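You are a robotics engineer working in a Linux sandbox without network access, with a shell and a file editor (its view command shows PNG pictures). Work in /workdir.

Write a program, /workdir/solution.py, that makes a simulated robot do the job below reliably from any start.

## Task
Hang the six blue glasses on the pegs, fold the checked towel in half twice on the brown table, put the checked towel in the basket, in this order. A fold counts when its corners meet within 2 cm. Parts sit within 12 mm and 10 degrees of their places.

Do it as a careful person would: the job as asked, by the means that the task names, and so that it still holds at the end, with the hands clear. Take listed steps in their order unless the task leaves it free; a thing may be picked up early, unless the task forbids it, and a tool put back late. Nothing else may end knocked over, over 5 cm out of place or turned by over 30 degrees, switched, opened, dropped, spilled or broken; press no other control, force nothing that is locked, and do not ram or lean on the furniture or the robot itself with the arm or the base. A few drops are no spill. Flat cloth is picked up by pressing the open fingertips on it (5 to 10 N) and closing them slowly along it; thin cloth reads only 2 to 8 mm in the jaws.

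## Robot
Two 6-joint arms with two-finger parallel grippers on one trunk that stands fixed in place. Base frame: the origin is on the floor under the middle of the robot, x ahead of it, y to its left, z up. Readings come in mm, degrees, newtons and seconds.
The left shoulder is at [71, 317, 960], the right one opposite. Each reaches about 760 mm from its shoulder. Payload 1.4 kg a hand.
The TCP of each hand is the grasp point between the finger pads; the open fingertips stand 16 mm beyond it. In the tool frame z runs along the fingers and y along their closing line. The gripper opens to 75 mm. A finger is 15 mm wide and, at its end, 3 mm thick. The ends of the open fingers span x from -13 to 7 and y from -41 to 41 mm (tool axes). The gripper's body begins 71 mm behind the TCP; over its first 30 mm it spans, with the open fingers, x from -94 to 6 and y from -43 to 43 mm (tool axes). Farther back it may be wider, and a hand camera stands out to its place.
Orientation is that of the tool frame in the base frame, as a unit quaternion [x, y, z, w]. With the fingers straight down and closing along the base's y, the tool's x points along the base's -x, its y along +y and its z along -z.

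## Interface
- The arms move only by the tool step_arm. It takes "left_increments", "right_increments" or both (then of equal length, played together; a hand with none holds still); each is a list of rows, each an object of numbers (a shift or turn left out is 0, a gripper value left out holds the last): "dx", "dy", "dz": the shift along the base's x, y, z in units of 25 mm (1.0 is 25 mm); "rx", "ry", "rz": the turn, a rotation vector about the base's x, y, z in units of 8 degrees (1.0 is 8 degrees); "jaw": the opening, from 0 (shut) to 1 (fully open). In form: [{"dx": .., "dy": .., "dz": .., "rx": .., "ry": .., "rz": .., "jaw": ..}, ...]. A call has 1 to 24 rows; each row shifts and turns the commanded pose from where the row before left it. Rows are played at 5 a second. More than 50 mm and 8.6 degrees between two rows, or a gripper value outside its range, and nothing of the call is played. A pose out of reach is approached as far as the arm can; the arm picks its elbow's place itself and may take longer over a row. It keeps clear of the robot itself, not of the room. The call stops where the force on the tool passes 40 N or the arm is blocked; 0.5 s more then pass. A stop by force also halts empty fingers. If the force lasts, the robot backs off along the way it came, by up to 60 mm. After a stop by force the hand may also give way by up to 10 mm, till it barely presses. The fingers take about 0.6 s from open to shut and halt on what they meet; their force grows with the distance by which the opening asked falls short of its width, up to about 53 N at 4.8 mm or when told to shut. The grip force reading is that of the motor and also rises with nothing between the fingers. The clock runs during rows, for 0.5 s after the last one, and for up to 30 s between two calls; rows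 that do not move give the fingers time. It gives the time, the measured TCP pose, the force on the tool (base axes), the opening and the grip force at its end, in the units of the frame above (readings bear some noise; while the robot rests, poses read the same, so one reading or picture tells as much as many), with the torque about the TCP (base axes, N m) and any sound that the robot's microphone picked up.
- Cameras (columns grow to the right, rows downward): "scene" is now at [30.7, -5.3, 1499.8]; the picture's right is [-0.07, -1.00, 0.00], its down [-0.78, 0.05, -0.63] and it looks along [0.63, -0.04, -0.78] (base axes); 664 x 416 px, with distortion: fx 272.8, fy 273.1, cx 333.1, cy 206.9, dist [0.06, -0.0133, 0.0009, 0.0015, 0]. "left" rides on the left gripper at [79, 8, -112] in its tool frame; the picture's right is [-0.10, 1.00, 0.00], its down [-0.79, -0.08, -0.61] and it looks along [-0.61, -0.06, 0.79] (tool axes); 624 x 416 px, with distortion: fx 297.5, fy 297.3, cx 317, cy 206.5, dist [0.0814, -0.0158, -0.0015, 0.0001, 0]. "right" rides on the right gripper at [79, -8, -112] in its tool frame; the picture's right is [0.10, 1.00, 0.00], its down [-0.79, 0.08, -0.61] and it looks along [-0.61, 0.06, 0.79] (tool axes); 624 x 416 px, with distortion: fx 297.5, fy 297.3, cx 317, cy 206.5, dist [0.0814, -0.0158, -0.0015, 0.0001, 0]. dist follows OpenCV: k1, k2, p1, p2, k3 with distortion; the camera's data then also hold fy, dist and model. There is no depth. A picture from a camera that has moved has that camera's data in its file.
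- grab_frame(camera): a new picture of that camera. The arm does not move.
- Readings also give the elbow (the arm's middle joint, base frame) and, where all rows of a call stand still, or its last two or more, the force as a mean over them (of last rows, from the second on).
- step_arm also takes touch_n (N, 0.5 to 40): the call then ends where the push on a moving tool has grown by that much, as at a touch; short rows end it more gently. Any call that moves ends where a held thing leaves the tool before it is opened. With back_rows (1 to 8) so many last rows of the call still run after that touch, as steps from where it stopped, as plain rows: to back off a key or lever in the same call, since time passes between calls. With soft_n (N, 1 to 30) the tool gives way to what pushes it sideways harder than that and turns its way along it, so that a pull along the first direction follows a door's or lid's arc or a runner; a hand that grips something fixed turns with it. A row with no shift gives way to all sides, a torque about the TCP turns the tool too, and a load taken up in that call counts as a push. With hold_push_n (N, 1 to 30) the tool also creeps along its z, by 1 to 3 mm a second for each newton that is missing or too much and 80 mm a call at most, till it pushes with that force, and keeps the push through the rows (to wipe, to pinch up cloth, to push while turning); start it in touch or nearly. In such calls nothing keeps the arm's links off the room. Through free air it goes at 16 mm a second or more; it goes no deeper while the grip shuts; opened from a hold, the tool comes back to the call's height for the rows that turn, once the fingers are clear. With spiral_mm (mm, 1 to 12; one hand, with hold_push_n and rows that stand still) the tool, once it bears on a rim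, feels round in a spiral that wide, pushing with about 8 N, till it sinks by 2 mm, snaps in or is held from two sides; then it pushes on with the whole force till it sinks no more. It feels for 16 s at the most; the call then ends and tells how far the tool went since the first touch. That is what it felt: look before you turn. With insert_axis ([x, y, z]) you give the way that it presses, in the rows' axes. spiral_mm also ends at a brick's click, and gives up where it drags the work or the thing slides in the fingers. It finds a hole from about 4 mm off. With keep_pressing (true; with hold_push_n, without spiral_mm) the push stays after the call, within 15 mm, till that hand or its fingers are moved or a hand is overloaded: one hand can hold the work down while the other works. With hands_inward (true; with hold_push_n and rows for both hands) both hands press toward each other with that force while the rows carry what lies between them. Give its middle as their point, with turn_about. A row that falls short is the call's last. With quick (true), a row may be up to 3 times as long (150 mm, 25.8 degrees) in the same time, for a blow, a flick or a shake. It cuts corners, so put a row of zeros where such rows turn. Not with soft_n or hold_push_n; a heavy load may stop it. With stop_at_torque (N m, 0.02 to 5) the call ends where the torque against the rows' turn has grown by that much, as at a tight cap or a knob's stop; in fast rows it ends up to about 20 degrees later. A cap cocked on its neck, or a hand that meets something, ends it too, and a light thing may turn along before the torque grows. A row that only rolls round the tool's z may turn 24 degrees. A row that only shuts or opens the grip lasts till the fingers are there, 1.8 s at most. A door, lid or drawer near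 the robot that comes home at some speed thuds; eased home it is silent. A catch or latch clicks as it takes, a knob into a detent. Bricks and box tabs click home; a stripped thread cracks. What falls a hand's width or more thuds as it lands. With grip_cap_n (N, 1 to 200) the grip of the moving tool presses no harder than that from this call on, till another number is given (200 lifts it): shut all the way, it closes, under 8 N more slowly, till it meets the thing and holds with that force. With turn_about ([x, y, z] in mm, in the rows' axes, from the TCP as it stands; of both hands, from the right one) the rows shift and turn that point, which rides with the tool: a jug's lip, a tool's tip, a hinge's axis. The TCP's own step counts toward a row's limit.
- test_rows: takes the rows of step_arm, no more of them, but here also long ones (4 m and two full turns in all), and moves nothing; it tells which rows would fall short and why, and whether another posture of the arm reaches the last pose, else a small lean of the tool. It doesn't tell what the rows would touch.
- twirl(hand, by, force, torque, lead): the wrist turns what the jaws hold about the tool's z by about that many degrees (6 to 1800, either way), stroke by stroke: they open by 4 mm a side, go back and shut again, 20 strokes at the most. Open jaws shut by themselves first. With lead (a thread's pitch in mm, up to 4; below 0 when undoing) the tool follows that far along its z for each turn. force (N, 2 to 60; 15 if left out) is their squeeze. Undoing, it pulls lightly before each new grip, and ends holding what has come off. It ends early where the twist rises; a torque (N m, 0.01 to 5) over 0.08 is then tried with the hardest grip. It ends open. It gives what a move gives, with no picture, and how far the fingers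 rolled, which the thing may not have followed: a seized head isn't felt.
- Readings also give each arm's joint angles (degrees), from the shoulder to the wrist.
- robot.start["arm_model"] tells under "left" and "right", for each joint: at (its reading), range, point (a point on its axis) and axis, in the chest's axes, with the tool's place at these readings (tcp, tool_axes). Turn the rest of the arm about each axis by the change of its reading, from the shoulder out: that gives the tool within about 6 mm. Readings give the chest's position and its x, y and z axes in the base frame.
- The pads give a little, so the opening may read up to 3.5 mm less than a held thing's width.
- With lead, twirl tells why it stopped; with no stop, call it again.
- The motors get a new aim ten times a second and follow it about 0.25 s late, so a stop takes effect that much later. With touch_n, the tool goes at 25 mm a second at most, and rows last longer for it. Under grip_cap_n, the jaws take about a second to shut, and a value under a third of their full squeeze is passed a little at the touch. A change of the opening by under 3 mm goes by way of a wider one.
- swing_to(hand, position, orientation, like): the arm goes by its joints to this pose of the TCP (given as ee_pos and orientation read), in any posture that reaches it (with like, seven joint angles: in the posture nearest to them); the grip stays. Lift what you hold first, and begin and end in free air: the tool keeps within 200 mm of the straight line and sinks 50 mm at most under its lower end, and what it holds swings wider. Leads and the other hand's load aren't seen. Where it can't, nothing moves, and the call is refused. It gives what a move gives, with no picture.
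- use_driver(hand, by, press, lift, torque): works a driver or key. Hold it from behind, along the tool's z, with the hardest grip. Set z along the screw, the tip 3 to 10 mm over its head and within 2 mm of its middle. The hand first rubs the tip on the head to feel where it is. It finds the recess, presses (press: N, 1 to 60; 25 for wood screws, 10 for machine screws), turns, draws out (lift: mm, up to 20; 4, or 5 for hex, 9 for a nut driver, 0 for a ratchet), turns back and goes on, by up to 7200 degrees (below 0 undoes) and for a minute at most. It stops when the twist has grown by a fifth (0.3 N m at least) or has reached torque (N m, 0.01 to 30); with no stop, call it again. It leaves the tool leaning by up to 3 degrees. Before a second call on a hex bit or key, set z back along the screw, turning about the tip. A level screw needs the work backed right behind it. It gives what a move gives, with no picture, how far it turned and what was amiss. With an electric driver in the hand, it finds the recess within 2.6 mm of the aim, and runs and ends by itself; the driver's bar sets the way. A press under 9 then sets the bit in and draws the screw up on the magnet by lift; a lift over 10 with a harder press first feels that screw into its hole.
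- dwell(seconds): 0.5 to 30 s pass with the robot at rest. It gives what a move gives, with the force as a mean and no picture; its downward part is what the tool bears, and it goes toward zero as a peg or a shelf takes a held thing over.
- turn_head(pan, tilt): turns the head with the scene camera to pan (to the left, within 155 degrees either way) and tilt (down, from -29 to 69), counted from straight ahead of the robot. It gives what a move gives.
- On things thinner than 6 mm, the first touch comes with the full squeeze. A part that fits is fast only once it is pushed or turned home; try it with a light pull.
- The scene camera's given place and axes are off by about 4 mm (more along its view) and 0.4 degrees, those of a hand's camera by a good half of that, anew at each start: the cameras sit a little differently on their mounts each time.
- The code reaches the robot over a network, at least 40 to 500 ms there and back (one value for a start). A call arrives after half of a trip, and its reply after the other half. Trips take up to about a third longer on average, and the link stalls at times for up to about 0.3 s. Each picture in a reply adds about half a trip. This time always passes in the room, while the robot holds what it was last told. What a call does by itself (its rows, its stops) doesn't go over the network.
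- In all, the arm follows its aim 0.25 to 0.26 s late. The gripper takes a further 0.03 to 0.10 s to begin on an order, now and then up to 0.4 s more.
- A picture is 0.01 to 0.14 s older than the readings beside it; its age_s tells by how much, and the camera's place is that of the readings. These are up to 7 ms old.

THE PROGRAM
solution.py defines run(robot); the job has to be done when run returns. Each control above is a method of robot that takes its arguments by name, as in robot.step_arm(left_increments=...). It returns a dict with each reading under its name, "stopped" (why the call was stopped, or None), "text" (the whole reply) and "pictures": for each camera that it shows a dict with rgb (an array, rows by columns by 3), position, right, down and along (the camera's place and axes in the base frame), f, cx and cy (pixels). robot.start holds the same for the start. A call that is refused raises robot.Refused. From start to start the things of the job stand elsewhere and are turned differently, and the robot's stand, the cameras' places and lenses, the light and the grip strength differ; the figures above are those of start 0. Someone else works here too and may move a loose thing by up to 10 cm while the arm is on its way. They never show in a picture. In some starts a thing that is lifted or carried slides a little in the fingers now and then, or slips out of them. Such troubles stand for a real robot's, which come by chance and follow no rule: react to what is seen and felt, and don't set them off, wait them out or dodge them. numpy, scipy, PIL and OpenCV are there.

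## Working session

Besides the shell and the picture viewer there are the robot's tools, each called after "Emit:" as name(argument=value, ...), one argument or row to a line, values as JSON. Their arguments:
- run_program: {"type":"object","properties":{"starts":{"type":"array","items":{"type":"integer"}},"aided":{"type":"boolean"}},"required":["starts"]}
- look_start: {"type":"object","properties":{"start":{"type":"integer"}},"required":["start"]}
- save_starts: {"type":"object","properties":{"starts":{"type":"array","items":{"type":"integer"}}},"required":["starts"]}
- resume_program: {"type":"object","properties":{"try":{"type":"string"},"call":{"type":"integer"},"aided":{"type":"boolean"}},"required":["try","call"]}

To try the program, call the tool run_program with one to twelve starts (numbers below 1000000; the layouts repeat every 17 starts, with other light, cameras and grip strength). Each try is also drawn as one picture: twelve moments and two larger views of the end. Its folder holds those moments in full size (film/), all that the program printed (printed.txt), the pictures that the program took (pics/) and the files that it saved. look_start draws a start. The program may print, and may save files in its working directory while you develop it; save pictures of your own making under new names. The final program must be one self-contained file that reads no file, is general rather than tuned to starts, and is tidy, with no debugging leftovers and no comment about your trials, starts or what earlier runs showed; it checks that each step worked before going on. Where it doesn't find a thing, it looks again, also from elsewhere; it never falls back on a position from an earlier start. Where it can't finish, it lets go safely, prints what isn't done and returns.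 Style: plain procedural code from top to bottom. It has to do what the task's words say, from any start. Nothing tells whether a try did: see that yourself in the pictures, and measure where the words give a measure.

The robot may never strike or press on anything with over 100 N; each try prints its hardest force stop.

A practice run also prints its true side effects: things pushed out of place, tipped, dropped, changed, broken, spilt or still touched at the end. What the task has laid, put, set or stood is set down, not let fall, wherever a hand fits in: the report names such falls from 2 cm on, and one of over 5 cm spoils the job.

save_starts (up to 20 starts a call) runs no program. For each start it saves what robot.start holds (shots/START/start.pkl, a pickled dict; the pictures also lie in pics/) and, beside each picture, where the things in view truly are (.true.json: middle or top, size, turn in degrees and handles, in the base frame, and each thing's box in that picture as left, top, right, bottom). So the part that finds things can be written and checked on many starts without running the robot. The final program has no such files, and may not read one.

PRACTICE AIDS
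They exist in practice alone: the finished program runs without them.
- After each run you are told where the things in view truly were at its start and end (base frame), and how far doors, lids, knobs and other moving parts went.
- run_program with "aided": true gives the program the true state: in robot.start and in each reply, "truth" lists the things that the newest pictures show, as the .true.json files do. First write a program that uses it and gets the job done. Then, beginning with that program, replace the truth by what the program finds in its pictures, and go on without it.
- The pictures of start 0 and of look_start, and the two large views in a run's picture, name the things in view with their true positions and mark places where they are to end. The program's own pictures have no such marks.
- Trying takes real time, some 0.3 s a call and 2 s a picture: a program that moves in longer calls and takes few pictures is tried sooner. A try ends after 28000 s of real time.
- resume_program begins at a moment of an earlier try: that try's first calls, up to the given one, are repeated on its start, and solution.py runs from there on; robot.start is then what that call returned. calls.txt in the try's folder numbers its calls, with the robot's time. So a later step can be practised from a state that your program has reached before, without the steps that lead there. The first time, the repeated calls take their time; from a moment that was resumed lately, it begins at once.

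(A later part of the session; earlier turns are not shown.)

```bash
cd /workdir/dev; cat parts/p2_cam* parts/p4_towel_see*
```

```text
# ---------------------------------------------------------------- cameras

TABLE_HUE = np.array([0.41, -0.43])     # log(red / green), log(blue / green) of the lit table


def look(camera):
    """A new picture, with the joint readings it was taken at."""
    view = dict(bot.robot.grab_frame(camera=camera)["pictures"][camera], name=camera)
    view["read"] = (np.array(view["position"], float),
                    Rotation.from_matrix([view["right"], view["down"], view["along"]]).as_matrix())
    view["joints"] = {hand: joints(hand) for hand in HANDS}
    view["sides"] = {hand: bot.arm[hand].side for hand in HANDS}
    view["widths"] = {hand: width(hand) for hand in HANDS}
    add_colours(view)
    return correct(view)


def add_colours(view):
    """Log colour ratios u and v, balanced so that the table has its known hue."""
    rgb = cv2.GaussianBlur(view["rgb"].astype(np.float32), (0, 0), 0.8)
    log = np.log(rgb + 8)
    hue = np.dstack([log[..., 0] - log[..., 1], log[..., 2] - log[..., 1]])
    bright = rgb[::3, ::3, 0] > 60
    samples, earlier = hue[::3, ::3][bright], bot.balance.setdefault(view["name"], [])
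    mode, radii = TABLE_HUE, (0.25, 0.15, 0.08, 0.06)
    if len(earlier) > 4:
        mode, radii = np.median(earlier, axis=0)[:2], (0.06, 0.06)
    for radius in radii:
        near = np.linalg.norm(samples - mode, axis=1) < radius
        if near.sum() > 100:
            mode = np.median(samples[near], axis=0)
    level = np.median(rgb[::3, ::3, 0][bright][near]) if near.sum() > 100 else 140.0
    if near.sum() > 2500 or not earlier:
        earlier.append([*mode, level])
    else:
        *mode, level = np.median(earlier, axis=0)
    hue += (TABLE_HUE - mode).astype(np.float32)
    view.update(u=hue[..., 0], v=hue[..., 1], light=rgb / level)


def corrected(view, errors):
    """Place and axes of a camera, given the errors of its arm and of its mount."""
    place, axes = view["read"]
    place, axes = place + errors[-6:-3] @ axes, turn(errors[-3:]) @ axes
    if view["name"] in HANDS:
        hand = view["name"]
        q, side = view["joints"][hand], view["sides"][hand]
        (p0, R0, _), (p1, R1, _) = forward(hand, q), forward(hand, true_joints(q, side, errors))
        place, axes = p1 + R1 @ R0.T @ (place - p0), axes @ R0 @ R1.T
    return place, axes


def correct(view):
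    arm = bot.arm.get(view["name"])
    view["place"], view["axes"] = corrected(view, arm.errors if arm else bot.head_error)
    return view


def project(view, points):
    """Pixels of points; those far outside the view get a pixel outside the picture."""
    X = (np.asarray(points, float) - view["place"]) @ view["axes"].T
    depth = np.maximum(X[..., 2], 1e-6)
    x, y = X[..., 0] / depth, X[..., 1] / depth
    outside = np.hypot(x, y) > 1.8
    x, y = np.where(outside, -1.8, x), np.where(outside, -1.8, y)
    k1, k2, p1, p2, k3 = view["dist"]
    r2 = np.minimum(x * x + y * y, 3.3)
    gain = 1 + r2 * (k1 + r2 * (k2 + r2 * k3))
    return np.stack([view["f"] * (x * gain + 2 * p1 * x * y + p2 * (r2 + 2 * x * x)) + view["cx"],
                     view["fy"] * (y * gain + 2 * p2 * x * y + p1 * (r2 + 2 * y * y)) + view["cy"]], -1)


def sight_lines(view, pixels):
    """Directions of pixels in the camera's own axes, scaled to a depth of 1."""
    if not len(pixels):
        return np.zeros((0, 3))
    K = np.array([[view["f"], 0, view["cx"]], [0, view["fy"], view["cy"]], [0, 0, 1.0]])
    flat = cv2.undistortPoints(np.asarray(pixels, float).reshape(-1, 1, 2), K,
                               np.array(view["dist"], float))[:, 0]
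    return np.c_[flat, np.ones(len(flat))]


def on_level(place, axes, lines, z):
    rays = lines @ axes
    return place + rays * ((z - place[2]) / np.minimum(rays[:, 2], -1e-3))[:, None]


def robot_mask(view):
    """The pixels that the robot itself may cover."""
    mask = np.zeros(view["u"].shape, np.uint8)
    for hand in HANDS:
        q = true_joints(view["joints"][hand], view["sides"][hand], bot.arm[hand].errors)
        tip, R, _ = forward(hand, q)
        half = view["widths"][hand] / 2
        parts = [[(x, side * (half + y), z) for xs, ys, z in (((-14, 4), (-2, 5), 2), ((-30, 8), (-2, 36), -78))
                  for x in xs for y in ys] for side in (-1, 1)]
        parts.append(list(itertools.product((-60, 8), (-62, 62), (-95, -72))))
        for part in parts:
            pixels = project(view, tip + np.array(part) @ R.T)
            if pixels.min() > -150:
                cv2.fillConvexPoly(mask, cv2.convexHull(pixels.astype(np.int32)), 1)
        for ball in arm_balls(hand, q) if hand != view["name"] else []:
            reach, pixel = dist(ball[:3], view["place"]), project(view, ball[:3])
            depth = (ball[:3] - view["place"]) @ view["axes"][2]
            if depth > 0.5 * reach:
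                cv2.circle(mask, pixel.astype(int).tolist(), int(view["f"] * ball[3] * reach / depth ** 2), 1, -1)
    return mask > 0


def plan_grid(centre, half, cell):
    """Points of a square map seen from above; its rows run along x and its columns along y."""
    steps = np.arange(-half, half + cell / 2, cell)
    return np.dstack(np.meshgrid(centre[0] + steps, centre[1] + steps, indexing="ij"))


def from_above(view, layer, grid, z=TABLE, outside=0.0):
    """A layer of a picture, resampled on a map at the height z."""
    pixels = project(view, np.dstack([grid, np.full(grid.shape[:2], z)])).astype(np.float32)
    return cv2.remap(layer.astype(np.float32), pixels[..., 0], pixels[..., 1], cv2.INTER_LINEAR,
                     borderValue=outside)


def disc(radius):
    return cv2.getStructuringElement(cv2.MORPH_ELLIPSE, (2 * int(radius) + 1,) * 2)


def grown(mask, cells):
    return cv2.dilate(mask.astype(np.uint8), disc(cells)) > 0


def shrunk(mask, cells):
    return cv2.erode(mask.astype(np.uint8), disc(cells)) > 0


def biggest(mask, weight=None):
    labels, count = ndi.label(mask)
    sizes = ndi.sum(mask if weight is None else weight, labels, np.arange(1, count + 1))
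    return labels == 1 + np.argmax(sizes) if count else mask


def map_point(grid, cell_index):
    return grid[0, 0] + np.asarray(cell_index, float) * (grid[1, 1] - grid[0, 0])


# ---------------------------------------------------------------- calibration

def table_spots(view):
    """Sight lines to the light spots of the table cloth."""
    grid = plan_grid((600, 50), 640, 2.0)
    plain = np.hypot(view["u"] - 0.39, 0.7 * (view["v"] + 0.44)) < 0.11
    plain = ndi.binary_erosion(ndi.binary_closing(plain, iterations=2), iterations=3)
    known = (from_above(view, plain, grid) > 0.99).astype(np.float32)
    shade = from_above(view, np.log(view["light"][..., :2].sum(2) + 0.05), grid) * known
    fine, coarse = (cv2.GaussianBlur(shade, (0, 0), s) / (cv2.GaussianBlur(known, (0, 0), s) + 1e-3)
                    for s in (2.2, 8))
    spots = (fine - coarse) * known
    peaks = (spots == ndi.maximum_filter(spots, 13)) & (spots > 0.035)
    peaks &= ndi.distance_transform_edt(known) > 5
    found = []
    for i, j in np.argwhere(peaks[6:-6, 6:-6]):
        patch = np.maximum(spots[i:i + 13, j:j + 13] - 0.5 * spots[i + 6, j + 6], 0)
        point = at(map_point(grid, np.array(ndi.center_of_mass(patch)) + (i, j)), TABLE)
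        if unit(view["place"] - point)[2] > 0.3:
            found.append(point)
    return sight_lines(view, project(view, found) if found else [])


def pair_spots(place, axes, lines, marks, within):
    """Pairs (spot of a hand's picture, spot of the scene picture) that lie in the same direction."""
    rays, wanted = lines @ axes, marks - place
    cosine = (rays / np.linalg.norm(rays, axis=1)[:, None]) @ (
        wanted / np.linalg.norm(wanted, axis=1)[:, None]).T
    angle = np.degrees(np.arccos(np.minimum(cosine.max(1), 1)))
    return np.flatnonzero(angle < within), cosine.argmax(1)[angle < within], angle


def first_offsets(hand, views, marks):
    """Joint offsets that give the twist of the tool at which most spots agree."""
    frames = [forward(hand, view["joints"][hand]) for view in views]

    def agreement(twist):
        total = 0.0
        for view, (tip, R, _) in zip(views, frames):
            spin = turn(R @ twist)
            angle = pair_spots(tip + spin @ (view["read"][0] - tip), view["read"][1] @ spin.T,
                               view["spots"], marks, 0)[2]
            total += np.exp(-(angle / 1.8) ** 2).sum()
        return total - 0.01 * np.dot(twist, twist)

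    twist = max(itertools.product(np.arange(-7.5, 8, 1.5), repeat=3), key=agreement)
    J = np.vstack([J / [[8], [8], [8], [0.02], [0.02], [0.02]] for _, _, J in frames])
    wanted = np.concatenate([np.r_[0, 0, 0, R @ twist / 0.02] for _, R, _ in frames])
    return np.linalg.lstsq(J, wanted, rcond=None)[0]


def slopes(function, x, step=0.02):
    """Value of a function and its Jacobian."""
    value = function(x)
    return value, np.array([(function(x + dx) - value) / step for dx in step * np.eye(len(x))]).T


def calibrate(scene, views, tolerance):
    """Find the errors of both arms and of the cameras from spots that two cameras both see."""
    for view in [scene] + views:
        if "spots" not in view:
            view["spots"] = table_spots(view)
    views = [view for view in views if len(view["spots"]) > 1]
    marks = on_level(*scene["read"], scene["spots"], TABLE)
    spread = np.r_[1, 3, 3, 3, 2, 2, [0.8] * 6, 0.15, 0.1, 0.1, 0.3, 0.3, 0.3, [1.5] * 3, [0.2] * 3]
    usual = np.r_[np.zeros(12), 0.1, 0, 0, 0.2, 0.3, 0.1, np.zeros(6)]
    spread, usual = np.r_[spread, spread, 3, 3, 5, [0.35] * 3], np.r_[usual, usual, np.zeros(6)]
    x = usual.copy()
    for k, hand in enumerate(HANDS):
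        own = [view for view in views if view["name"] == hand]
        if len(own) < 3 or len(marks) < 6:
            return False
        x[24 * k:24 * k + 6] = first_offsets(hand, own, marks)

    for within in (3.5, 3.0, 2.5, 2.0, 2.0, 1.6, 1.6):
        normal, pull = np.diag(spread ** -2.0), (usual - x) / spread ** 2
        left_over = {hand: [] for hand in HANDS}
        marks = on_level(*corrected(scene, x[48:]), scene["spots"], TABLE)
        for view in views:
            hand = view["name"]
            used = np.r_[24 * HANDS.index(hand) + np.arange(24), 48:54]
            own, other, _ = pair_spots(*corrected(view, x[used[:24]]), view["spots"], marks, within)

            def misses(errors):
                place, axes = corrected(view, errors[:24])
                X = (on_level(*corrected(scene, errors[24:]), scene["spots"][other], TABLE) - place) @ axes.T
                q = view["joints"][hand]
                tip = forward(hand, true_joints(q, 0, errors))[0] - forward(hand, q)[0]
                return np.r_[(X - view["spots"][own] * X[:, 2:])[:, :2].ravel(), tip / 10]

            miss, J = slopes(misses, x[used])
            slack = J[:, :6] * 0.15
            weight = np.linalg.inv(np.diag(4 + miss ** 2) + slack @ slack.T)
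            normal[np.ix_(used, used)] += J.T @ weight @ J
            pull[used] -= J.T @ weight @ miss
            left_over[hand] += list(np.abs(miss[:-3]))
        x += np.linalg.solve(normal, pull)
    dbg("calib", [(len(m) // 2, round(float(np.median(m)), 2)) for m in left_over.values()], sum(len(v["spots"]) for v in views), len(marks), "\n", x[:24], "\n", x[24:48], x[48:])  #DBG
    for k, hand in enumerate(HANDS):
        bot.arm[hand].errors = x[24 * k:24 * k + 24]
        bot.arm[hand].goal, bot.arm[hand].aim = angles(hand), where(hand)
    bot.head_error = x[48:]
    return all(len(miss) >= 36 and np.median(miss) < tolerance for miss in left_over.values())


def ready_pose(hand):
    """Where a hand waits, clear of the table and of the scene camera's view."""
    side = 1 if hand == "left" else -1
    return np.array([250.0, 430.0 * side, 1000.0]), tool(30 * side, 25)


def swing_home(hand):
    """Go to the waiting place by the joints, which also makes the motors' aim known again."""
    arm = bot.arm[hand]
    q = read_joints(inverse(hand, ready_pose(hand))[0], 0, arm.errors)
    tip, R, _ = forward(hand, q)
    like = np.zeros(7)
    like[arm.used] = q
    try:
        bot.now = bot.robot.swing_to(hand=hand, position=(tip - R @ TIP).tolist(), like=like.tolist(),
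                                     orientation=Rotation.from_matrix(R).as_quat().tolist())
    except bot.robot.Refused:
        dbg("swing refused")  #DBG
        return
    restart_aim(hand, q, bool(bot.now["stopped"]))
    dbg("swing"); dbg_call([hand])  #DBG


def park(hands=HANDS):
    """Rise, and take the hands back to their waiting places."""
    routes = {}
    for hand in hands:
        p, R = bot.arm[hand].aim
        if dist(p, ready_pose(hand)[0]) > 8 or bot.arm[hand].unsure:
            routes[hand] = [leaned(hand, at(p, max(p[2], 890)), R), ready_pose(hand)]
    try:
        if routes:
            travel(routes, step=44, rest=1)
    except Miss:
        pass
    for hand in 2 * list(hands):
        if bot.arm[hand].unsure:
            swing_home(hand)


def survey():
    """Look at the table from many postures, and calibrate the arms and the cameras with it."""
    travel({hand: [ready_pose(hand)] for hand in HANDS}, step=44)
    bot.now = bot.robot.turn_head(pan=6, tilt=52)
    bot.first_scene, bot.views = look("scene"), []
    stops = [(400, 430, 950, 12, 0, 0), (450, 330, 910, 22, 12, 15), (390, 200, 950, 14, -12, -18),
             (470, 60, 920, 30, 10, 20), (380, -20, 905, 16, 25, -5), (420, 120, 905, 24, -10, 0),
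             (500, 400, 930, 40, 0, -15), (400, 300, 905, 6, 14, 12)]
    for again in (0, 1):
        for x, y, z, tilt, yaw, roll in stops:
            places = {"left": np.array([x + 30 * again, y, z]),
                      "right": np.array([x + 30 * again, y - 370, z])}
            travel({hand: [(p, tool(bearing(hand, p) + yaw, tilt + 6 * again + 10 * (p[1] > 0 and hand == "right"), roll))]
                    for hand, p in places.items()}, step=44, rest=2)
            bot.views += [look(hand) for hand in HANDS]
        if calibrate(bot.first_scene, bot.views, 2.2 + again):
            return
    raise Trouble("the cameras do not agree on where the table is")


# ---------------------------------------------------------------- seeing the towel and what stands round it

LONG, SHORT = 376.0, 275.0                                  # the open towel
CHECK = 35.5                                                # the period of its pattern
BASKET, TRAY = (140.0, 130.0, 50.0), (90.0, 130.0, 10.0)    # half length, half width, height


def rim(place, size, z):
    """Points round a box that stands at (x, y, turn), at the height z."""
    steps = np.linspace(-1, 1, 21)
    ring = [(a, b, 0) for a in steps for b in steps if max(abs(a), abs(b)) == 1]
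    return at(place, z) + (np.array(ring) * size) @ turn([0, 0, place[2]]).T


def box(place, size):
    return np.vstack([rim(place, size, TABLE), rim(place, size, TABLE + size[2])])


def find_box(view, layer, size, around, half):
    """The place (x, y, turn) of the box that shows in a layer, and its share of agreement."""
    layer = (layer * ~robot_mask(view)).astype(np.float32)
    grid = plan_grid(around, half, 5.0)
    cover = cv2.blur(from_above(view, layer, grid, TABLE + size[2] / 2), (int(size[1] / 2.8), int(size[0] / 2.8)))
    xy = grid[np.unravel_index(cover.argmax(), cover.shape)]
    fits = [fit(view, layer, lambda x: [box(x, size)], np.r_[xy, angle], (25, 25, 15)) for angle in (0, 30, -30)]
    return max(fits, key=lambda found: layer[paint(view, [box(found[0], size)]) > 0].sum())


def find_basket(view):
    u, v, light = view["u"], view["v"], view["light"][..., 1]
    straw = np.clip(np.minimum.reduce([0.28 - u, -0.24 - v, u - v - 0.34]) / 0.06, -1, 1)
    straw = np.where(light > 0.5, straw, np.minimum(straw, 0))
    straw[grown(shrunk(v > -0.15, 1), 2) & (straw < 0)] = -0.15
    place, share = find_box(view, straw, BASKET, (480, -300), 330)
    dbg("basket", place, share)  #DBG
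    if share < 0.4:
        raise Miss("the basket is not to be seen")
    return place


def find_tray(view):
    u, v = view["u"], view["v"]
    white = np.clip(np.minimum(0.2 - u, 0.5 - (u - v)) / 0.08, -1, 1)
    white[grown((u > 0.2) & (u + v > 0.2), 4)] = -0.15
    white[paint(view, [solid(foot, GLASS) for foot in pegs(bot.stands[-1])]) > 0] = 0
    place, share = find_box(view, white, TRAY, bot.tray[:2], 190)
    dbg("tray", place, share)  #DBG
    return place if share > 0.6 and place[0] > bot.edge + 30 else bot.tray


def find_edge(view):
    """The x of the table's near edge."""
    grid = plan_grid((500, 50), 450, 3.0)[:, 50:250]
    known = from_above(view, robot_mask(view), grid, outside=1.0) < 0.01
    lit = (np.hypot(view["u"] - 0.4, view["v"] + 0.44) < 0.12) & (view["light"][..., 0] > 0.72)
    share = ((from_above(view, lit, grid) > 0.5) & known).sum(1) / np.maximum(known.sum(1), 40)
    return grid[np.argmax(ndi.minimum_filter1d(share, 15, origin=-7) > 0.2), 0, 0]


def choose_site(view):
    """The roomiest place for the open towel: the middle of its near hem, its heading and the gaps beside it."""
    bot.tray, bot.basket = find_tray(view), find_basket(view)
    beside = np.vstack([rim(bot.tray, TRAY, 0), stand_solids(bot.stands[-1])[0]]), rim(bot.basket, BASKET, 0)
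    sites, near = [], max(bot.edge + 36, 308)
    for y, yaw in itertools.product(range(-150, 250, 4), range(-8, 9, 2)):
        hem, axes = np.array([near + LONG / 2 * abs(toward(yaw)[1]), y]), np.c_[toward(yaw), toward(yaw + 90)]
        gaps = [(np.abs((points[:, :2] - hem) @ axes - (SHORT / 2, 0)) - (SHORT / 2, LONG / 2)).max(axis=1).min()
                for points in beside]
        gap = min(gaps[0] - 12, gaps[1])
        sites.append((min(gap, 18) + min(gap, 50) / 5 - 1.2 * abs(yaw) - abs(y) / 20, hem, yaw, gaps))
    _, hem, yaw, gaps = max(sites, key=lambda site: site[0])
    bot.site = SimpleNamespace(hem=hem, yaw=yaw, out=toward(yaw), left=toward(yaw + 90), gaps=gaps)
    dbg("site", bot.edge, hem, yaw, np.array(gaps))  #DBG


def on_site(out, left=0.0):
    return bot.site.hem + bot.site.out * out + bot.site.left * left


def towel_map(view, centre, half, cell, thick=0, z=TABLE + 2):
    """A towel this thick, seen from above: its mask, its pattern and the cells where it cannot be told."""
    grid = plan_grid(centre, half, cell)

    def mapped(layer, level=z, outside=0.0):
        return from_above(view, layer, grid, level, outside)

    def closed(mask, radius):
        return shrunk(grown(mask, radius / cell), radius / cell)

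    u, v, light = view["u"], view["v"], view["light"][..., 1]
    other = (v - u > 0.25) & (v > 0.05)
    yellow = u - v - np.interp(light, (0.8, 1.05), (0.58, 0.36))
    cloth = np.where(other, -0.3, np.clip(np.maximum.reduce([(v + 0.22) * 2, -yellow, u - 0.6]), -0.3, 0.3))
    stand = stand_solids(bot.stands[-1]) + [solid(foot, GLASS) for foot in pegs(bot.stands[-1])]
    hidden, robot = grown(mapped(paint(view, stand)) > 0.5, 7 / cell) | (grid[..., 0] < bot.edge + 2), robot_mask(view)
    for level in {z, z + thick}:
        hidden |= mapped(robot, level, 1.0) > 0.01
    cloth = (mapped(cloth) > 0) & (mapped(cloth, z + thick) > 0) & ~hidden
    red = (mapped((u > 0.24) & ((v > -0.19) | (u > 0.55)) & (u + v > 0.1)) > 0.5) & ~hidden
    pale = (mapped((u < 0.12) & (yellow < -0.06) & ~other) > 0.5) & ~hidden
    red &= ~grown(shrunk(red, 24 / cell), 32 / cell) & grown(pale, 16 / cell)
    pink = (mapped((u > 0.1) & (u + v > 0.1)) > 0.5) & cloth
    cloth &= ~grown(mapped(paint(view, [box(bot.tray, TRAY)])) > 0.5, 10 / cell) | closed(pink, 16)
    cloth = closed(cloth & grown(red, 48 / cell), 3)
    cloth = grown(shrunk(ndi.binary_fill_holes(cloth), 2 / cell), 2 / cell)
    return SimpleNamespace(grid=grid, cell=cell, mask=biggest(cloth, red), unknown=hidden,
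                           dye=mapped(u, z + thick / 2))


def outline(towel):
    """The towel's outline in steps of 1 mm, and where it is truly seen."""
    contours = cv2.findContours(towel.mask.astype(np.uint8), cv2.RETR_EXTERNAL, cv2.CHAIN_APPROX_NONE)[0]
    if not contours or len(contours[0]) * towel.cell < 80:
        return np.zeros((0, 2)), np.zeros(0, bool)
    cells = contours[0][:, 0, ::-1]
    doubtful = grown(np.pad(towel.unknown[1:-1, 1:-1], 1, constant_values=True), 4 / towel.cell)
    line = ndi.gaussian_filter1d(map_point(towel.grid, cells), 1.5 / towel.cell, axis=0, mode="wrap")
    along = np.r_[0, np.cumsum(np.linalg.norm(np.diff(line, axis=0), axis=1))]
    steps = np.arange(along[-1])
    return (np.array([np.interp(steps, along, column) for column in line.T]).T,
            np.interp(steps, along, doubtful[tuple(cells.T)]) == 0)


def fit_line(points):
    """A point and the direction of the line through points, and how far they stray from it."""
    middle = points.mean(0)
    _, spread, axes = np.linalg.svd(points - middle, full_matrices=False)
    return middle, axes[0] * np.sign(axes[0] @ (points[-1] - points[0])), spread[1] / len(points) ** 0.5


def tips(towel, span=40):
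    """The pointed places of the towel's outline."""
    line, seen = outline(towel)
    if len(line) < 3 * span:
        return []
    before, after = np.roll(line, span // 2, 0) - line, np.roll(line, -span // 2, 0) - line
    turning = np.sign(cv2.contourArea(line.astype(np.float32), True))
    opening = (turning * (np.arctan2(*before.T[::-1]) - np.arctan2(*after.T[::-1]))) % (2 * np.pi)
    found = []
    for i in np.flatnonzero((opening == ndi.minimum_filter1d(opening, span, mode="wrap")) & (opening < 2.6)):
        if not seen.take(range(i - span * 3 // 4, i + span * 3 // 4), mode="wrap").all():
            continue
        (a, da, stray_a), (b, db, stray_b) = (
            fit_line(line.take(i + way * np.arange(7, span), 0, mode="wrap")) for way in (-1, 1))
        angle = np.degrees(np.arccos(np.clip(da @ db, -1, 1)))
        tip = SimpleNamespace(at=line[i], inward=unit(unit(a - line[i]) + unit(b - line[i])), angle=angle,
                              edges=(da, db), stray=max(stray_a, stray_b), blunt=20.0)
        if 25 < angle < 150:
            meeting = a + da * np.linalg.solve(np.c_[da, -db], b - a)[0]
            tip.blunt = dist(meeting, line[i])
            if tip.blunt < 8:
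                tip.at = meeting
        found.append(tip)
    return found


def on_map(towel, layer, points):
    return ndi.map_coordinates(layer, np.moveaxis((points - towel.grid[0, 0]) / towel.cell, -1, 0), order=1, mode="nearest")


def frame_of(towel):
    """The least rectangle round the towel, and the share of the open towel's area that it covers."""
    cells = np.argwhere(towel.mask).astype(np.float32)
    if len(cells) * towel.cell ** 2 < 3000:
        raise Miss("the towel is not to be seen")
    corners = map_point(towel.grid, cv2.boxPoints(cv2.minAreaRect(cells)))
    short, long = sorted((corners[1] - corners[0], corners[2] - corners[1]), key=np.linalg.norm)
    frame = SimpleNamespace(middle=corners.mean(0), long=np.linalg.norm(long), short=np.linalg.norm(short),
                            along=unit(long) * (1 if long[1] > 0 else -1), corners=corners,
                            area=len(cells) * towel.cell ** 2 / (LONG * SHORT))
    frame.across = np.array([frame.along[1], -frame.along[0]])
    frame.filled = frame.area * LONG * SHORT / (frame.long * frame.short)
    return frame


def on_end(end, out, inward):
    return end.corner + end.out * out + end.inward * inward


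def stripes(towel, middle, across):
    """The red stripes round middle that cross about this direction: their normal, and a point on one."""
    away = towel.grid[::2, ::2] - middle
    weight = np.exp(-(away ** 2).sum(2) / (2 * 26 ** 2)) * shrunk(towel.mask, 7 / towel.cell)[::2, ::2]
    used = weight > 0.03
    if used.sum() < 200:
        raise Miss("the towel is not where it was")
    dye, weight = towel.dye[::2, ::2][used], weight[used]
    normals = toward(heading(across) + np.arange(-16, 16.1, 0.5)).T
    waves = (dye - np.average(dye, weights=weight)) * weight @ np.exp(2j * np.pi * away[used] @ normals.T / CHECK)
    best = np.abs(waves).argmax()
    return normals[best], middle + normals[best] * np.angle(waves[best]) * CHECK / (2 * np.pi)


def edge_level(points, level, first, last):
    """The first coordinate of the edge that runs near this level, where the second is from first to last."""
    on_edge = points[(np.abs(points[:, 0] - level) < 32) & (points[:, 1] > first) & (points[:, 1] < last), 0]
    if len(on_edge) < 0.4 * (last - first):
        raise Miss("an edge of the towel is not to be seen")
    return np.median(on_edge)


def end_near(towel, guess):
    """An end of the towel: its near corner, the ways from there out along the end and inward along the near edge.

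    Also its outline in these two directions, how far the stripes lie inside it and how much of the corner is missing."""
    normals, marks = zip(*[stripes(towel, on_end(guess, 52, 58), way) for way in (guess.out, guess.inward)])
    normals, (line, seen) = np.array(normals).T, outline(towel)
    ways, corner = np.linalg.inv(normals), guess.corner
    for first, last in ((40, 110), (22, 70)):
        points = (line[seen] - corner) @ normals
        corner = corner + np.array([edge_level(points[:, ::way], 0, first, last) for way in (1, -1)]) @ ways
    return SimpleNamespace(corner=corner, out=unit(ways[0]), inward=unit(ways[1]), line=(line[seen] - corner) @ normals,
                           margins=np.diag((marks - corner) @ normals), ear=np.linalg.norm(line - corner, axis=1).min())


def ends_of(towel, hands=HANDS):
    """The left and the right end of a towel that lies square before the robot."""
    frame = frame_of(towel)
    along = max(frame.along, frame.across, -frame.across, key=lambda way: way[1])
    out = np.array([along[1], -along[0]])
    half = np.abs((frame.corners - frame.middle) @ np.c_[along, out]).max(axis=0)
    return {hand: end_near(towel, SimpleNamespace(corner=frame.middle + SIDES[hand] * along * half[0] - out * half[1],
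                                                  inward=-SIDES[hand] * along, out=out)) for hand in hands}
```

```bash
cd /workdir/dev; cat parts/p5_towel_hold*
```

```text
# ---------------------------------------------------------------- taking hold of the towel

PRESS = 7.0                                     # newtons on the fingertips while they pinch
THICK = (0, 7, 15)                              # of the towel, folded so many times
OPENING = 40.0                                  # of the fingers before a pinch
FINGER_MIDDLE = np.array([-6.0, 0.0, 0.0])      # middle of the fingers' ends, from the fingertips


def see_towel():
    """The towel in a new picture of the scene camera, with the hands out of the way."""
    park()
    view = look("scene")
    choose_site(view)
    return towel_map(view, on_site(150, -70), 450, 1.5, THICK[bot.folds])


def finger_room(pose, opening, tray=False):
    """The gap between a hand and the hung glasses, the basket's wall, the table and, if asked, the tray."""
    posts = [(*foot[:2], 28, PLATE + 95) for foot in pegs(bot.stands[-1])]
    posts += [(x, y, 3, z) for x, y, z in rim(bot.basket, BASKET, TABLE + BASKET[2])]
    posts += [(x, y, 4, z) for x, y, z in rim(bot.tray, TRAY, TABLE + TRAY[2]) if tray]
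    return hand_gap(pose, opening, posts)


def finger_pose(point, z, R):
    return at(point, z) - R @ FINGER_MIDDLE * (1, 1, 0), R


def backed(pose):
    return pose[0] - 90 * pose[1][:, 2], pose[1]


def can_pinch(hand, point, R, opening):
    pose = finger_pose(point, TABLE, R)
    return reaches(hand, pose) and reaches(hand, backed(pose)) and finger_room(pose, opening) > 0


def pinch_ways(hand, point, closing, opening=OPENING, askew=90):
    """Ways to pinch at point, as (cost, axes); the jaws should close along the given line."""
    ways = []
    for angle in range(0, 360, 15):
        azimuth = heading(closing) - 90 + angle
        yaw = wrap(azimuth - bearing(hand, point))
        if abs(yaw) > 112 or abs(wrap(angle, 180)) > askew:
            continue
        for tilts in ((0, 5, 10, 15, -8, -15), (22, 30), (38, 45, 50)):
            tilt = next((tilt for tilt in tilts if can_pinch(hand, point, tool(azimuth, tilt), opening)), None)
            if tilt is not None:
                cost = (wrap(angle, 180) / 50) ** 2 + (tilt / 45) ** 2 + (yaw / 130) ** 2
                ways.append((cost, tool(azimuth, tilt)))
    return sorted(ways, key=lambda way: way[0])


def pairs_of_poses(points, ways):
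    """Poses of both hands at their points that keep the arms clear of each other, cheapest first."""
    for two in sorted(itertools.product(*ways.values()), key=lambda two: two[0][0] + two[1][0])[:150]:
        poses = {hand: finger_pose(points[hand], TABLE, R) for hand, (_, R) in zip(ways, two)}
        if clearance(poses) > 22 and clearance({hand: backed(pose) for hand, pose in poses.items()}) > 20:
            yield poses


def move_through(*stages, **options):
    travel({hand: [stage[hand] for stage in stages] for hand in stages[0]}, **options)


def lifted(poses, by):
    return {hand: raised(pose, by) for hand, pose in poses.items()}


def aims(hands):
    return {hand: bot.arm[hand].aim for hand in hands}


def come_over(poses, jaws, rest=0):
    routes = {}
    for hand, pose in poses.items():
        p, R = backed(pose)
        routes[hand] = [leaned(hand, at(p, 890), R) if bot.arm[hand].aim[0][2] > 920 else (p, R), (p, R)]
    travel(routes, step=44, jaws=jaws, rest=rest)


def hover_over(poses, opening=OPENING, half=130):
    """Bring the open hands over their poses on the table, and look."""
    come_over(poses, {hand: opening for hand in poses}, rest=2)
    return {hand: towel_map(look(hand), p[:2], half, 1.0, THICK[bot.folds]) for hand, (p, R) in poses.items()}


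def slide_jaws(shifts, opening, press, rows=8):
    """Open or close the fingers while the hands shift along the table."""
    shares = np.r_[np.arange(1, rows + 1) / rows, 1]
    paths = {}
    for hand, (p, R) in aims(shifts).items():
        paths[hand] = [(p + at(shifts[hand], 0) * share, R @ turn([0, 0, 0.1 * (row % 2)]))
                       for row, share in enumerate(shares)]
    follow(paths, push={hand: -UP * press for hand in shifts},
           jaws={hand: np.clip(width(hand) + (opening - width(hand)) * shares, 0, FULL_JAW) for hand in shifts})


def bear_down(poses, press):
    move_through(lifted(poses, 45), lifted(poses, 16), step=20, rest=2)
    settle(poses, within=3.5, tries=1)
    move_through(poses, step=6)
    follow({hand: [pose] * 3 for hand, pose in poses.items()}, push={hand: -UP * press for hand in poses})


def pinch(poses, shifts=None, press=PRESS):
    """Press the open fingertips on the cloth, close them slowly and lift it a little."""
    bear_down(poses, press)
    slide_jaws(shifts or {hand: np.zeros(2) for hand in poses}, 0, press)
    follow({hand: [raised(pose, by) for by in (0, 0, 3, 8, 16, 24, 24)] for hand, pose in aims(poses).items()})
    dbg("PINCH", {hand: width(hand) for hand in poses})  #DBG
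    if not all(map(holds, poses)):
        raise Miss("the fingers did not catch the towel")


def holds(hand):
    return 0.5 < width(hand) < 25


def withdraw(hands):
    """Take the open fingers up off the cloth."""
    move_through(lifted(aims(hands), 36), {hand: leaned(hand, *raised(pose, 90)) for hand, pose in aims(hands).items()},
                 step=18)


def let_go(hands, opening=40):
    set_jaws({hand: opening for hand in hands}, rows=4)
    withdraw(hands)


def abreast(out, height, span, axes):
    """Poses of the hands side by side, span apart, over the site; no nearer than the arms can fold."""
    for more in (0, 20, 40, 60, 80):
        poses = {hand: leaned(hand, *finger_pose(on_site(out + more, SIDES[hand] * span / 2), TABLE + height, R))
                 for hand, R in axes.items()}
        if out + more > 40 or all(reaches(hand, pose) for hand, pose in poses.items()):
            break
    return poses


def make_room():
    """Where the towel would not fit between tray and basket, ease the empty tray aside by a finger's width or two."""
    view = look("scene")
    bot.edge = find_edge(view)
    choose_site(view)
    by, aside = min(50 - sum(bot.site.gaps), 28), toward(wrap(bot.tray[2], 180) + 90)
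    start = bot.tray[:2] - aside * (TRAY[1] + 28)
    ways = pinch_ways("left", start, toward(bot.tray[2]), 70, 0)
    if by > 12 and ways:
        pose = finger_pose(start, TABLE + 3, ways[0][1])
        dbg("PUSH TRAY", by, heading(pose[1][:, 1]) - 90)  #DBG
        come_over({"left": pose}, {"left": 70})
        go("left", raised(pose, 20), step=20, rest=1)
        go("left", pose, (pose[0] + at(aside, 0) * (by + 20), pose[1]), step=6, rest=1)
        go("left", pose, raised(pose, 40), step=15)


# ---------------------------------------------------------------- spreading the towel

RUN_UP = 75.0                   # how far a towel is dragged while it is laid out, which rolls out tucked hems
HANG, HANG_OUT = 385.0, 50.0    # how high and how far out on the site the towel hangs freely


def place_near(towel, point, across, aside):
    """Where to pinch near a point of the outline; the fingers close across the edge, or along a narrow tip."""
    place = SimpleNamespace(depth=7, on_hem=True, edge=point, inward=across, square=False)
    for tip in tips(towel):
        if dist(tip.at, point) < 14 and abs(tip.angle - 90) < 20 and tip.blunt < 10:
            place.inward, hem = sorted(tip.edges, key=lambda edge: -edge @ across)
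            if place.inward @ across > 0.8 and hem @ aside < 0:
                place.at, place.square = tip.at + 30 * place.inward + 17 * hem, tip.blunt < 6 and tip.stray < 1.2
                return place
    near = towel.mask & (np.linalg.norm(towel.grid - point, axis=2) < 55)
    inward = unit(towel.grid[near].mean(0) - point)
    angle = 360 * near.sum() * towel.cell ** 2 / (np.pi * 55 ** 2)
    place.at = point + inward * np.interp(angle, (90, 150), (34, 26))
    place.inward = across if angle > 70 and inward @ across > 0.5 else inward
    return place


def edge_pairs(towel):
    """The ends of the towel's straightest edges. The edge that trailed when it was laid is a hem, and comes first."""
    frame, line = frame_of(towel), outline(towel)[0]
    lengthwise = abs(frame.along @ bot.site.out) > 0.85 and frame.long > 315 and frame.filled > 0.83
    angles = np.arange(-180, 180, 3)
    depths = toward(bot.site.yaw + angles).T @ line.T
    merits = np.exp((depths.min(1)[:, None] - depths) / 25).sum(1)
    merits *= np.maximum(1 - ((np.abs(angles) - 90 * lengthwise) / 100) ** 2, 0.1)
    best = np.flatnonzero(merits == ndi.maximum_filter1d(merits, 17, mode="wrap"))
    smooth = line[[all(dist(point, hold) > 85 for hold in bot.bunched) for point in line]]
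    for angle in angles[best[np.argsort(-merits[best])]]:
        across, along = toward(bot.site.yaw + angle), toward(bot.site.yaw + angle + 90)
        for points in (smooth, line) if len(smooth) else (line,):
            a, b = (points[(points @ (side * along - across)).argmax()] for side in (1, -1))
            if dist(a, b) > 185:
                yield [place_near(towel, a, across, along), place_near(towel, b, across, -along)]
                break


def outer_places(towel):
    """The tips and the outermost places of the outline."""
    line = outline(towel)[0]
    found = [(tip.at, tip.inward, tip.angle < 100) for tip in tips(towel)]
    for angle in heading(frame_of(towel).along) + np.array([0, 180, 45, 135, 225, 315, 90, 270]):
        point = line[(line @ toward(angle)).argmax()]
        if all(dist(point, other[0]) > 25 for other in found):
            found.append((point, -toward(angle), False))
    return [SimpleNamespace(at=point + inward * (36 if pointed else 16), inward=inward, on_hem=False, edge=point,
                            square=False, depth=4 if pointed else -2) for point, inward, pointed in found]


def outer_pairs(towel):
    pairs = [pair for pair in itertools.combinations(outer_places(towel), 2) if dist(pair[0].at, pair[1].at) > 120]
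    return sorted(pairs, key=lambda pair: -dist(pair[0].edge, pair[1].edge))[:5]


def pinch_shifts(places, poses):
    """How the hands shift while they pinch a hem, so that the part of it between them stays put."""
    shifts = {}
    for hand, (_, R) in poses.items():
        closing, toward_other = unit(R[:2, 1]), unit(sum(place.at - places[hand].at for place in places.values()))
        shifts[hand] = closing * (closing @ toward_other) * OPENING / 2 * places[hand].on_hem
    return shifts


def plan_lift(poses, on_hem):
    """Stages that take both hands from the table to hang side by side, and the axes they carry with."""
    def feasible(stage):
        return clearance(stage) > 18 and all(reaches(hand, pose) and finger_room(pose, 0) > 6 for hand, pose in stage.items())

    a, b = (poses[hand][0] for hand in HANDS)
    span, swing = max(dist(a, b) - 8, 0 if on_hem else 185), wrap(bot.site.yaw + 90 - heading(a - b))
    start, end = (a + b) / 2, at(on_site(HANG_OUT), TABLE + HANG)
    twists = {hand: np.clip(bearing(hand, p) + wrap(heading(R[:, 1]) - 90 - bearing(hand, p)) + swing - bot.site.yaw, -90, 90)
              for hand, (p, R) in poses.items()}
    for kept, lean in itertools.product((1, 0.5, 0), (0, 14, 28)):
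        axes = {hand: turn(at(bot.site.out, 0) * -SIDES[hand] * lean) @ tool(bot.site.yaw + twists[hand] * kept, 0)
                for hand in HANDS}
        if not all(feasible(abreast(*place, span, axes)) for place in ((-RUN_UP, SHORT), (SHORT - 30, 25))):
            continue
        for rises in ((0.12, 0.35, 0.6, 0.8, 1), (0.07, 0.1, 0.2, 0.5, 1)):
            stages = []
            for share, rise in zip((0, 0.25, 0.5, 0.75, 1), rises):
                middle = start + (end - start) * (share, share, rise)
                half = at(toward(heading(a - b) + swing * share), 0) * span / 2
                stages.append({hand: leaned(hand, middle + SIDES[hand] * half, blend(poses[hand], (end, axes[hand]), share)[1])
                               for hand in HANDS})
            if all(map(feasible, stages)):
                dbg("lift: span", span, "swing", swing, "twists", np.round(list(twists.values())), "kept", kept, "lean", lean)  #DBG
                return stages, axes
    return None


def choose_pair(towel):
    """Two places to lift the towel by, the hands' poses there and the way up; None if no pair will do."""
    pairs = (list(edge_pairs(towel))[:4] if frame_of(towel).area > 0.3 else []) + outer_pairs(towel)
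    for _, pair in enumerate(pairs[bot.misses // 2:]):
        pair = sorted(pair, key=lambda place: -place.at[1])
        for places in [pair, pair[::-1]] if pair[0].at[1] - pair[1].at[1] < 90 else [pair]:
            places = dict(zip(HANDS, places))
            ways = {hand: pinch_ways(hand, place.at, place.inward)[:18] for hand, place in places.items()}
            for poses in itertools.islice(pairs_of_poses({hand: place.at for hand, place in places.items()}, ways), 4):
                shifts = pinch_shifts(places, poses)
                shut = {hand: (p + at(shifts[hand], 0), R) for hand, (p, R) in poses.items()}
                plan = clearance(shut) > 16 and plan_lift(shut, pair[0].on_hem)
                if plan:
                    dbg("chosen", _)  #DBG
                    return places, poses, plan
    return None


def choose_one(towel):
    """One place to lift the towel by, and the pose of a hand there."""
    for place in bot.dice.permutation(outer_places(towel)):
        for hand in HANDS if place.at[1] > 0 else HANDS[::-1]:
            for _, R in pinch_ways(hand, place.at, place.inward):
                return {hand: place}, {hand: finger_pose(place.at, TABLE, R)}, None
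    raise Trouble("the towel is out of reach")


def pinch_middle(towel, place, closing):
    """Where to put the fingers, near the chosen place, so that both bear on the cloth."""
    cloth = towel.mask | (towel.unknown & ((towel.grid - place.at) @ place.inward > 5))
    depth = (ndi.distance_transform_edt(cloth) - ndi.distance_transform_edt(~cloth)) * towel.cell
    middles = plan_grid(place.at, 40, 2.0).reshape(-1, 2)
    offsets = middles - place.at
    cost = np.linalg.norm(offsets, axis=1) + 0.6 * offsets @ place.inward
    for side, edge in itertools.product((-1, 1), (-5, 5)):
        fingers = middles + side * closing * (OPENING / 2 + 2) + edge * np.array([closing[1], -closing[0]])
        cost += 2 * np.maximum(place.depth - on_map(towel, depth, fingers), 0) + 2 * np.maximum(bot.edge + 14 - fingers[:, 0], 0)
    dbg("middle", place.at, middles[cost.argmin()] - place.at, "cost", cost.min())  #DBG
    if cost.min() > 90:
        raise Miss("the towel is not where it was")
    return middles[cost.argmin()]


def take_hold(places, poses):
    """Pinch the chosen places, after a look from close by."""
    for hand, towel in hover_over(poses).items():
        R = poses[hand][1]
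        poses[hand] = finger_pose(pinch_middle(towel, places[hand], unit(R[:2, 1])), TABLE, R)
        dbg("TRY", hand, "askew", wrap(heading(R[:, 1]) - heading(places[hand].inward), 180), "tilt", np.degrees(np.arccos(min(1, -R[2, 2]))))  #DBG
    pinch(poses, pinch_shifts(places, poses))


def stretch(span, axes):
    """Part the hands till the towel between them is taut. Gives their span."""
    first = span
    while span < 440 and all(map(holds, HANDS)):
        gap = dist(*(pose[0] for pose in aims(HANDS).values())) - dist(where("left")[0], where("right")[0])
        dbg("stretch", span, gap)  #DBG
        if gap > 11:
            return max(span - gap - 6, first - 10)
        span += 28
        move_through(abreast(HANG_OUT, HANG, span, axes), step=10, rest=2)
    return first


def hanging_length(span, axes):
    """Let the end of the hanging towel down on the table, and see how much of it comes to lie there."""
    out, height = HANG_OUT + 175, 210
    move_through(abreast(out, height, span, axes), step=30, rest=2)
    line = outline(towel_map(look("scene"), on_site(150), 300, 2.0))[0]
    if not len(line):
        raise Miss("the towel is not to be seen")
    length = np.clip(height + out - ((line - bot.site.hem) @ bot.site.out).min(), 150, 400)
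    dbg("LENGTH", length)  #DBG
    move_through(abreast(HANG_OUT, length + 40, span, axes), step=36)
    return length


def lay_out(length, span, axes):
    """Lay the hanging towel out away from the robot and let it go. What finds no room piles up at the far end."""
    far = min(length - 5, min(bot.edge + 410, 660) - bot.site.hem[0])
    move_through(abreast(-RUN_UP, length + 25, span, axes), step=30, rest=2)
    move_through(abreast(0.3 * length + 45, 0.7 * length, span, axes),
                 abreast(far - 25, max(60, 1.05 * length + 80 - 1.15 * far), span, axes),
                 abreast(far, 22, span, axes), step=22, rest=1)
    bot.bunched = [p[:2] for p, _ in aims(axes).values()]
    let_go(axes)


def lay_out_by_one(hand):
    """Lay the towel out from side to side, toward the hand's own side."""
    p, R = bot.arm[hand].aim
    go(hand, leaned(hand, at(p, max(p[2], 900)), R), *[
        leaned(hand, at(on_site(out, SIDES[hand] * left), TABLE + height), tool(bot.site.yaw, 0))
        for out, left, height in ((40, -40, 390), (70, -130, 350), (110, 20, 200), (120, 165, 24))], step=26, rest=1)
    let_go([hand])


def recover():
    """After a miss: lay down what a hand still holds, and clear the table."""
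    try:
        carrying = [hand for hand in HANDS if holds(hand) and where(hand)[0][2] > TABLE + 60]
        for hand in carrying[:1]:
            other = HANDS[hand == "left"]
            set_jaws({other: OPENING})
            park([other])
            lay_out_by_one(hand)
    except Miss:
        pass
    try:
        set_jaws({hand: OPENING for hand in HANDS}, rows=5)
        withdraw([hand for hand in HANDS if where(hand)[0][2] < 860] or HANDS)
    except Miss:
        pass
    park()


def spread_once(towel, by_one):
    """Lift the towel by two places, or by one, and lay it out."""
    places, poses, plan = (not by_one and choose_pair(towel)) or choose_one(towel)
    take_hold(places, poses)
    bot.bunched = []
    if not plan:
        return lay_out_by_one(*poses)
    stages, axes = plan
    move_through(*stages, step=28, rest=2)
    span = stretch(dist(*(pose[0] for pose in stages[-1].values())), axes)
    by_corners = all(place.square for place in places.values()) and span > LONG - 60
    lay_out(SHORT - 22 if by_corners else hanging_length(span, axes), span, axes)


def stroke(hand, ends, across):
    """Hold the towel down with one hand, and stroke the pleats out along its hem with the other."""
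    other = HANDS[hand == "left"]
    outward = unit(ends[hand] - ends[other])
    start = ends[hand] - outward * min(115, dist(*ends.values()) - 190) + across * 26
    spots = {hand: start, other: start - outward * 165}
    ways = {side: pinch_ways(side, spots[side], outward, 0, 15 if side == hand else 90) for side in HANDS}
    poses = next(pairs_of_poses(spots, ways), None)
    if not poses:
        return
    p, R = poses[hand]
    path = [(p + at(outward, 0) * step, R) for step in np.arange(0, dist(start, ends[hand]) + 75, 12)]
    path = list(itertools.takewhile(lambda pose: reaches(hand, pose) and finger_room(pose, 0, tray=True) > 0, path))
    dbg("STROKE", hand, start, "length", 12 * len(path), "to go", dist(start, ends[hand]))  #DBG
    if len(path) > 4:
        come_over(poses, {side: 0 for side in HANDS})
        bear_down(poses, 4.0)
        follow({hand: path, other: [poses[other]] * len(path)}, push={hand: -UP * 4.0, other: -UP * 11.0})
        withdraw(HANDS)


def smooth_hem(towel):
    """Stroke out the ends of the near hem that are not clean corners. Tells whether any was."""
    pair = next(edge_pairs(towel), None)
    if not pair or frame_of(towel).area < 0.5:
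        return False
    ends = {hand: place.edge for hand, place in zip(HANDS, pair)}
    along, length = unit(ends["left"] - ends["right"]), dist(*ends.values())
    hands = [hand for hand, place in zip(HANDS, pair) if not place.square]
    if not hands and min(abs(length - LONG), abs(length - SHORT)) > 12:
        hands = HANDS
    if along @ bot.site.left < 0.8 or length < 250:
        return False
    for hand in hands:
        stroke(hand, ends, np.array([along[1], -along[0]]))
    return bool(hands)
```

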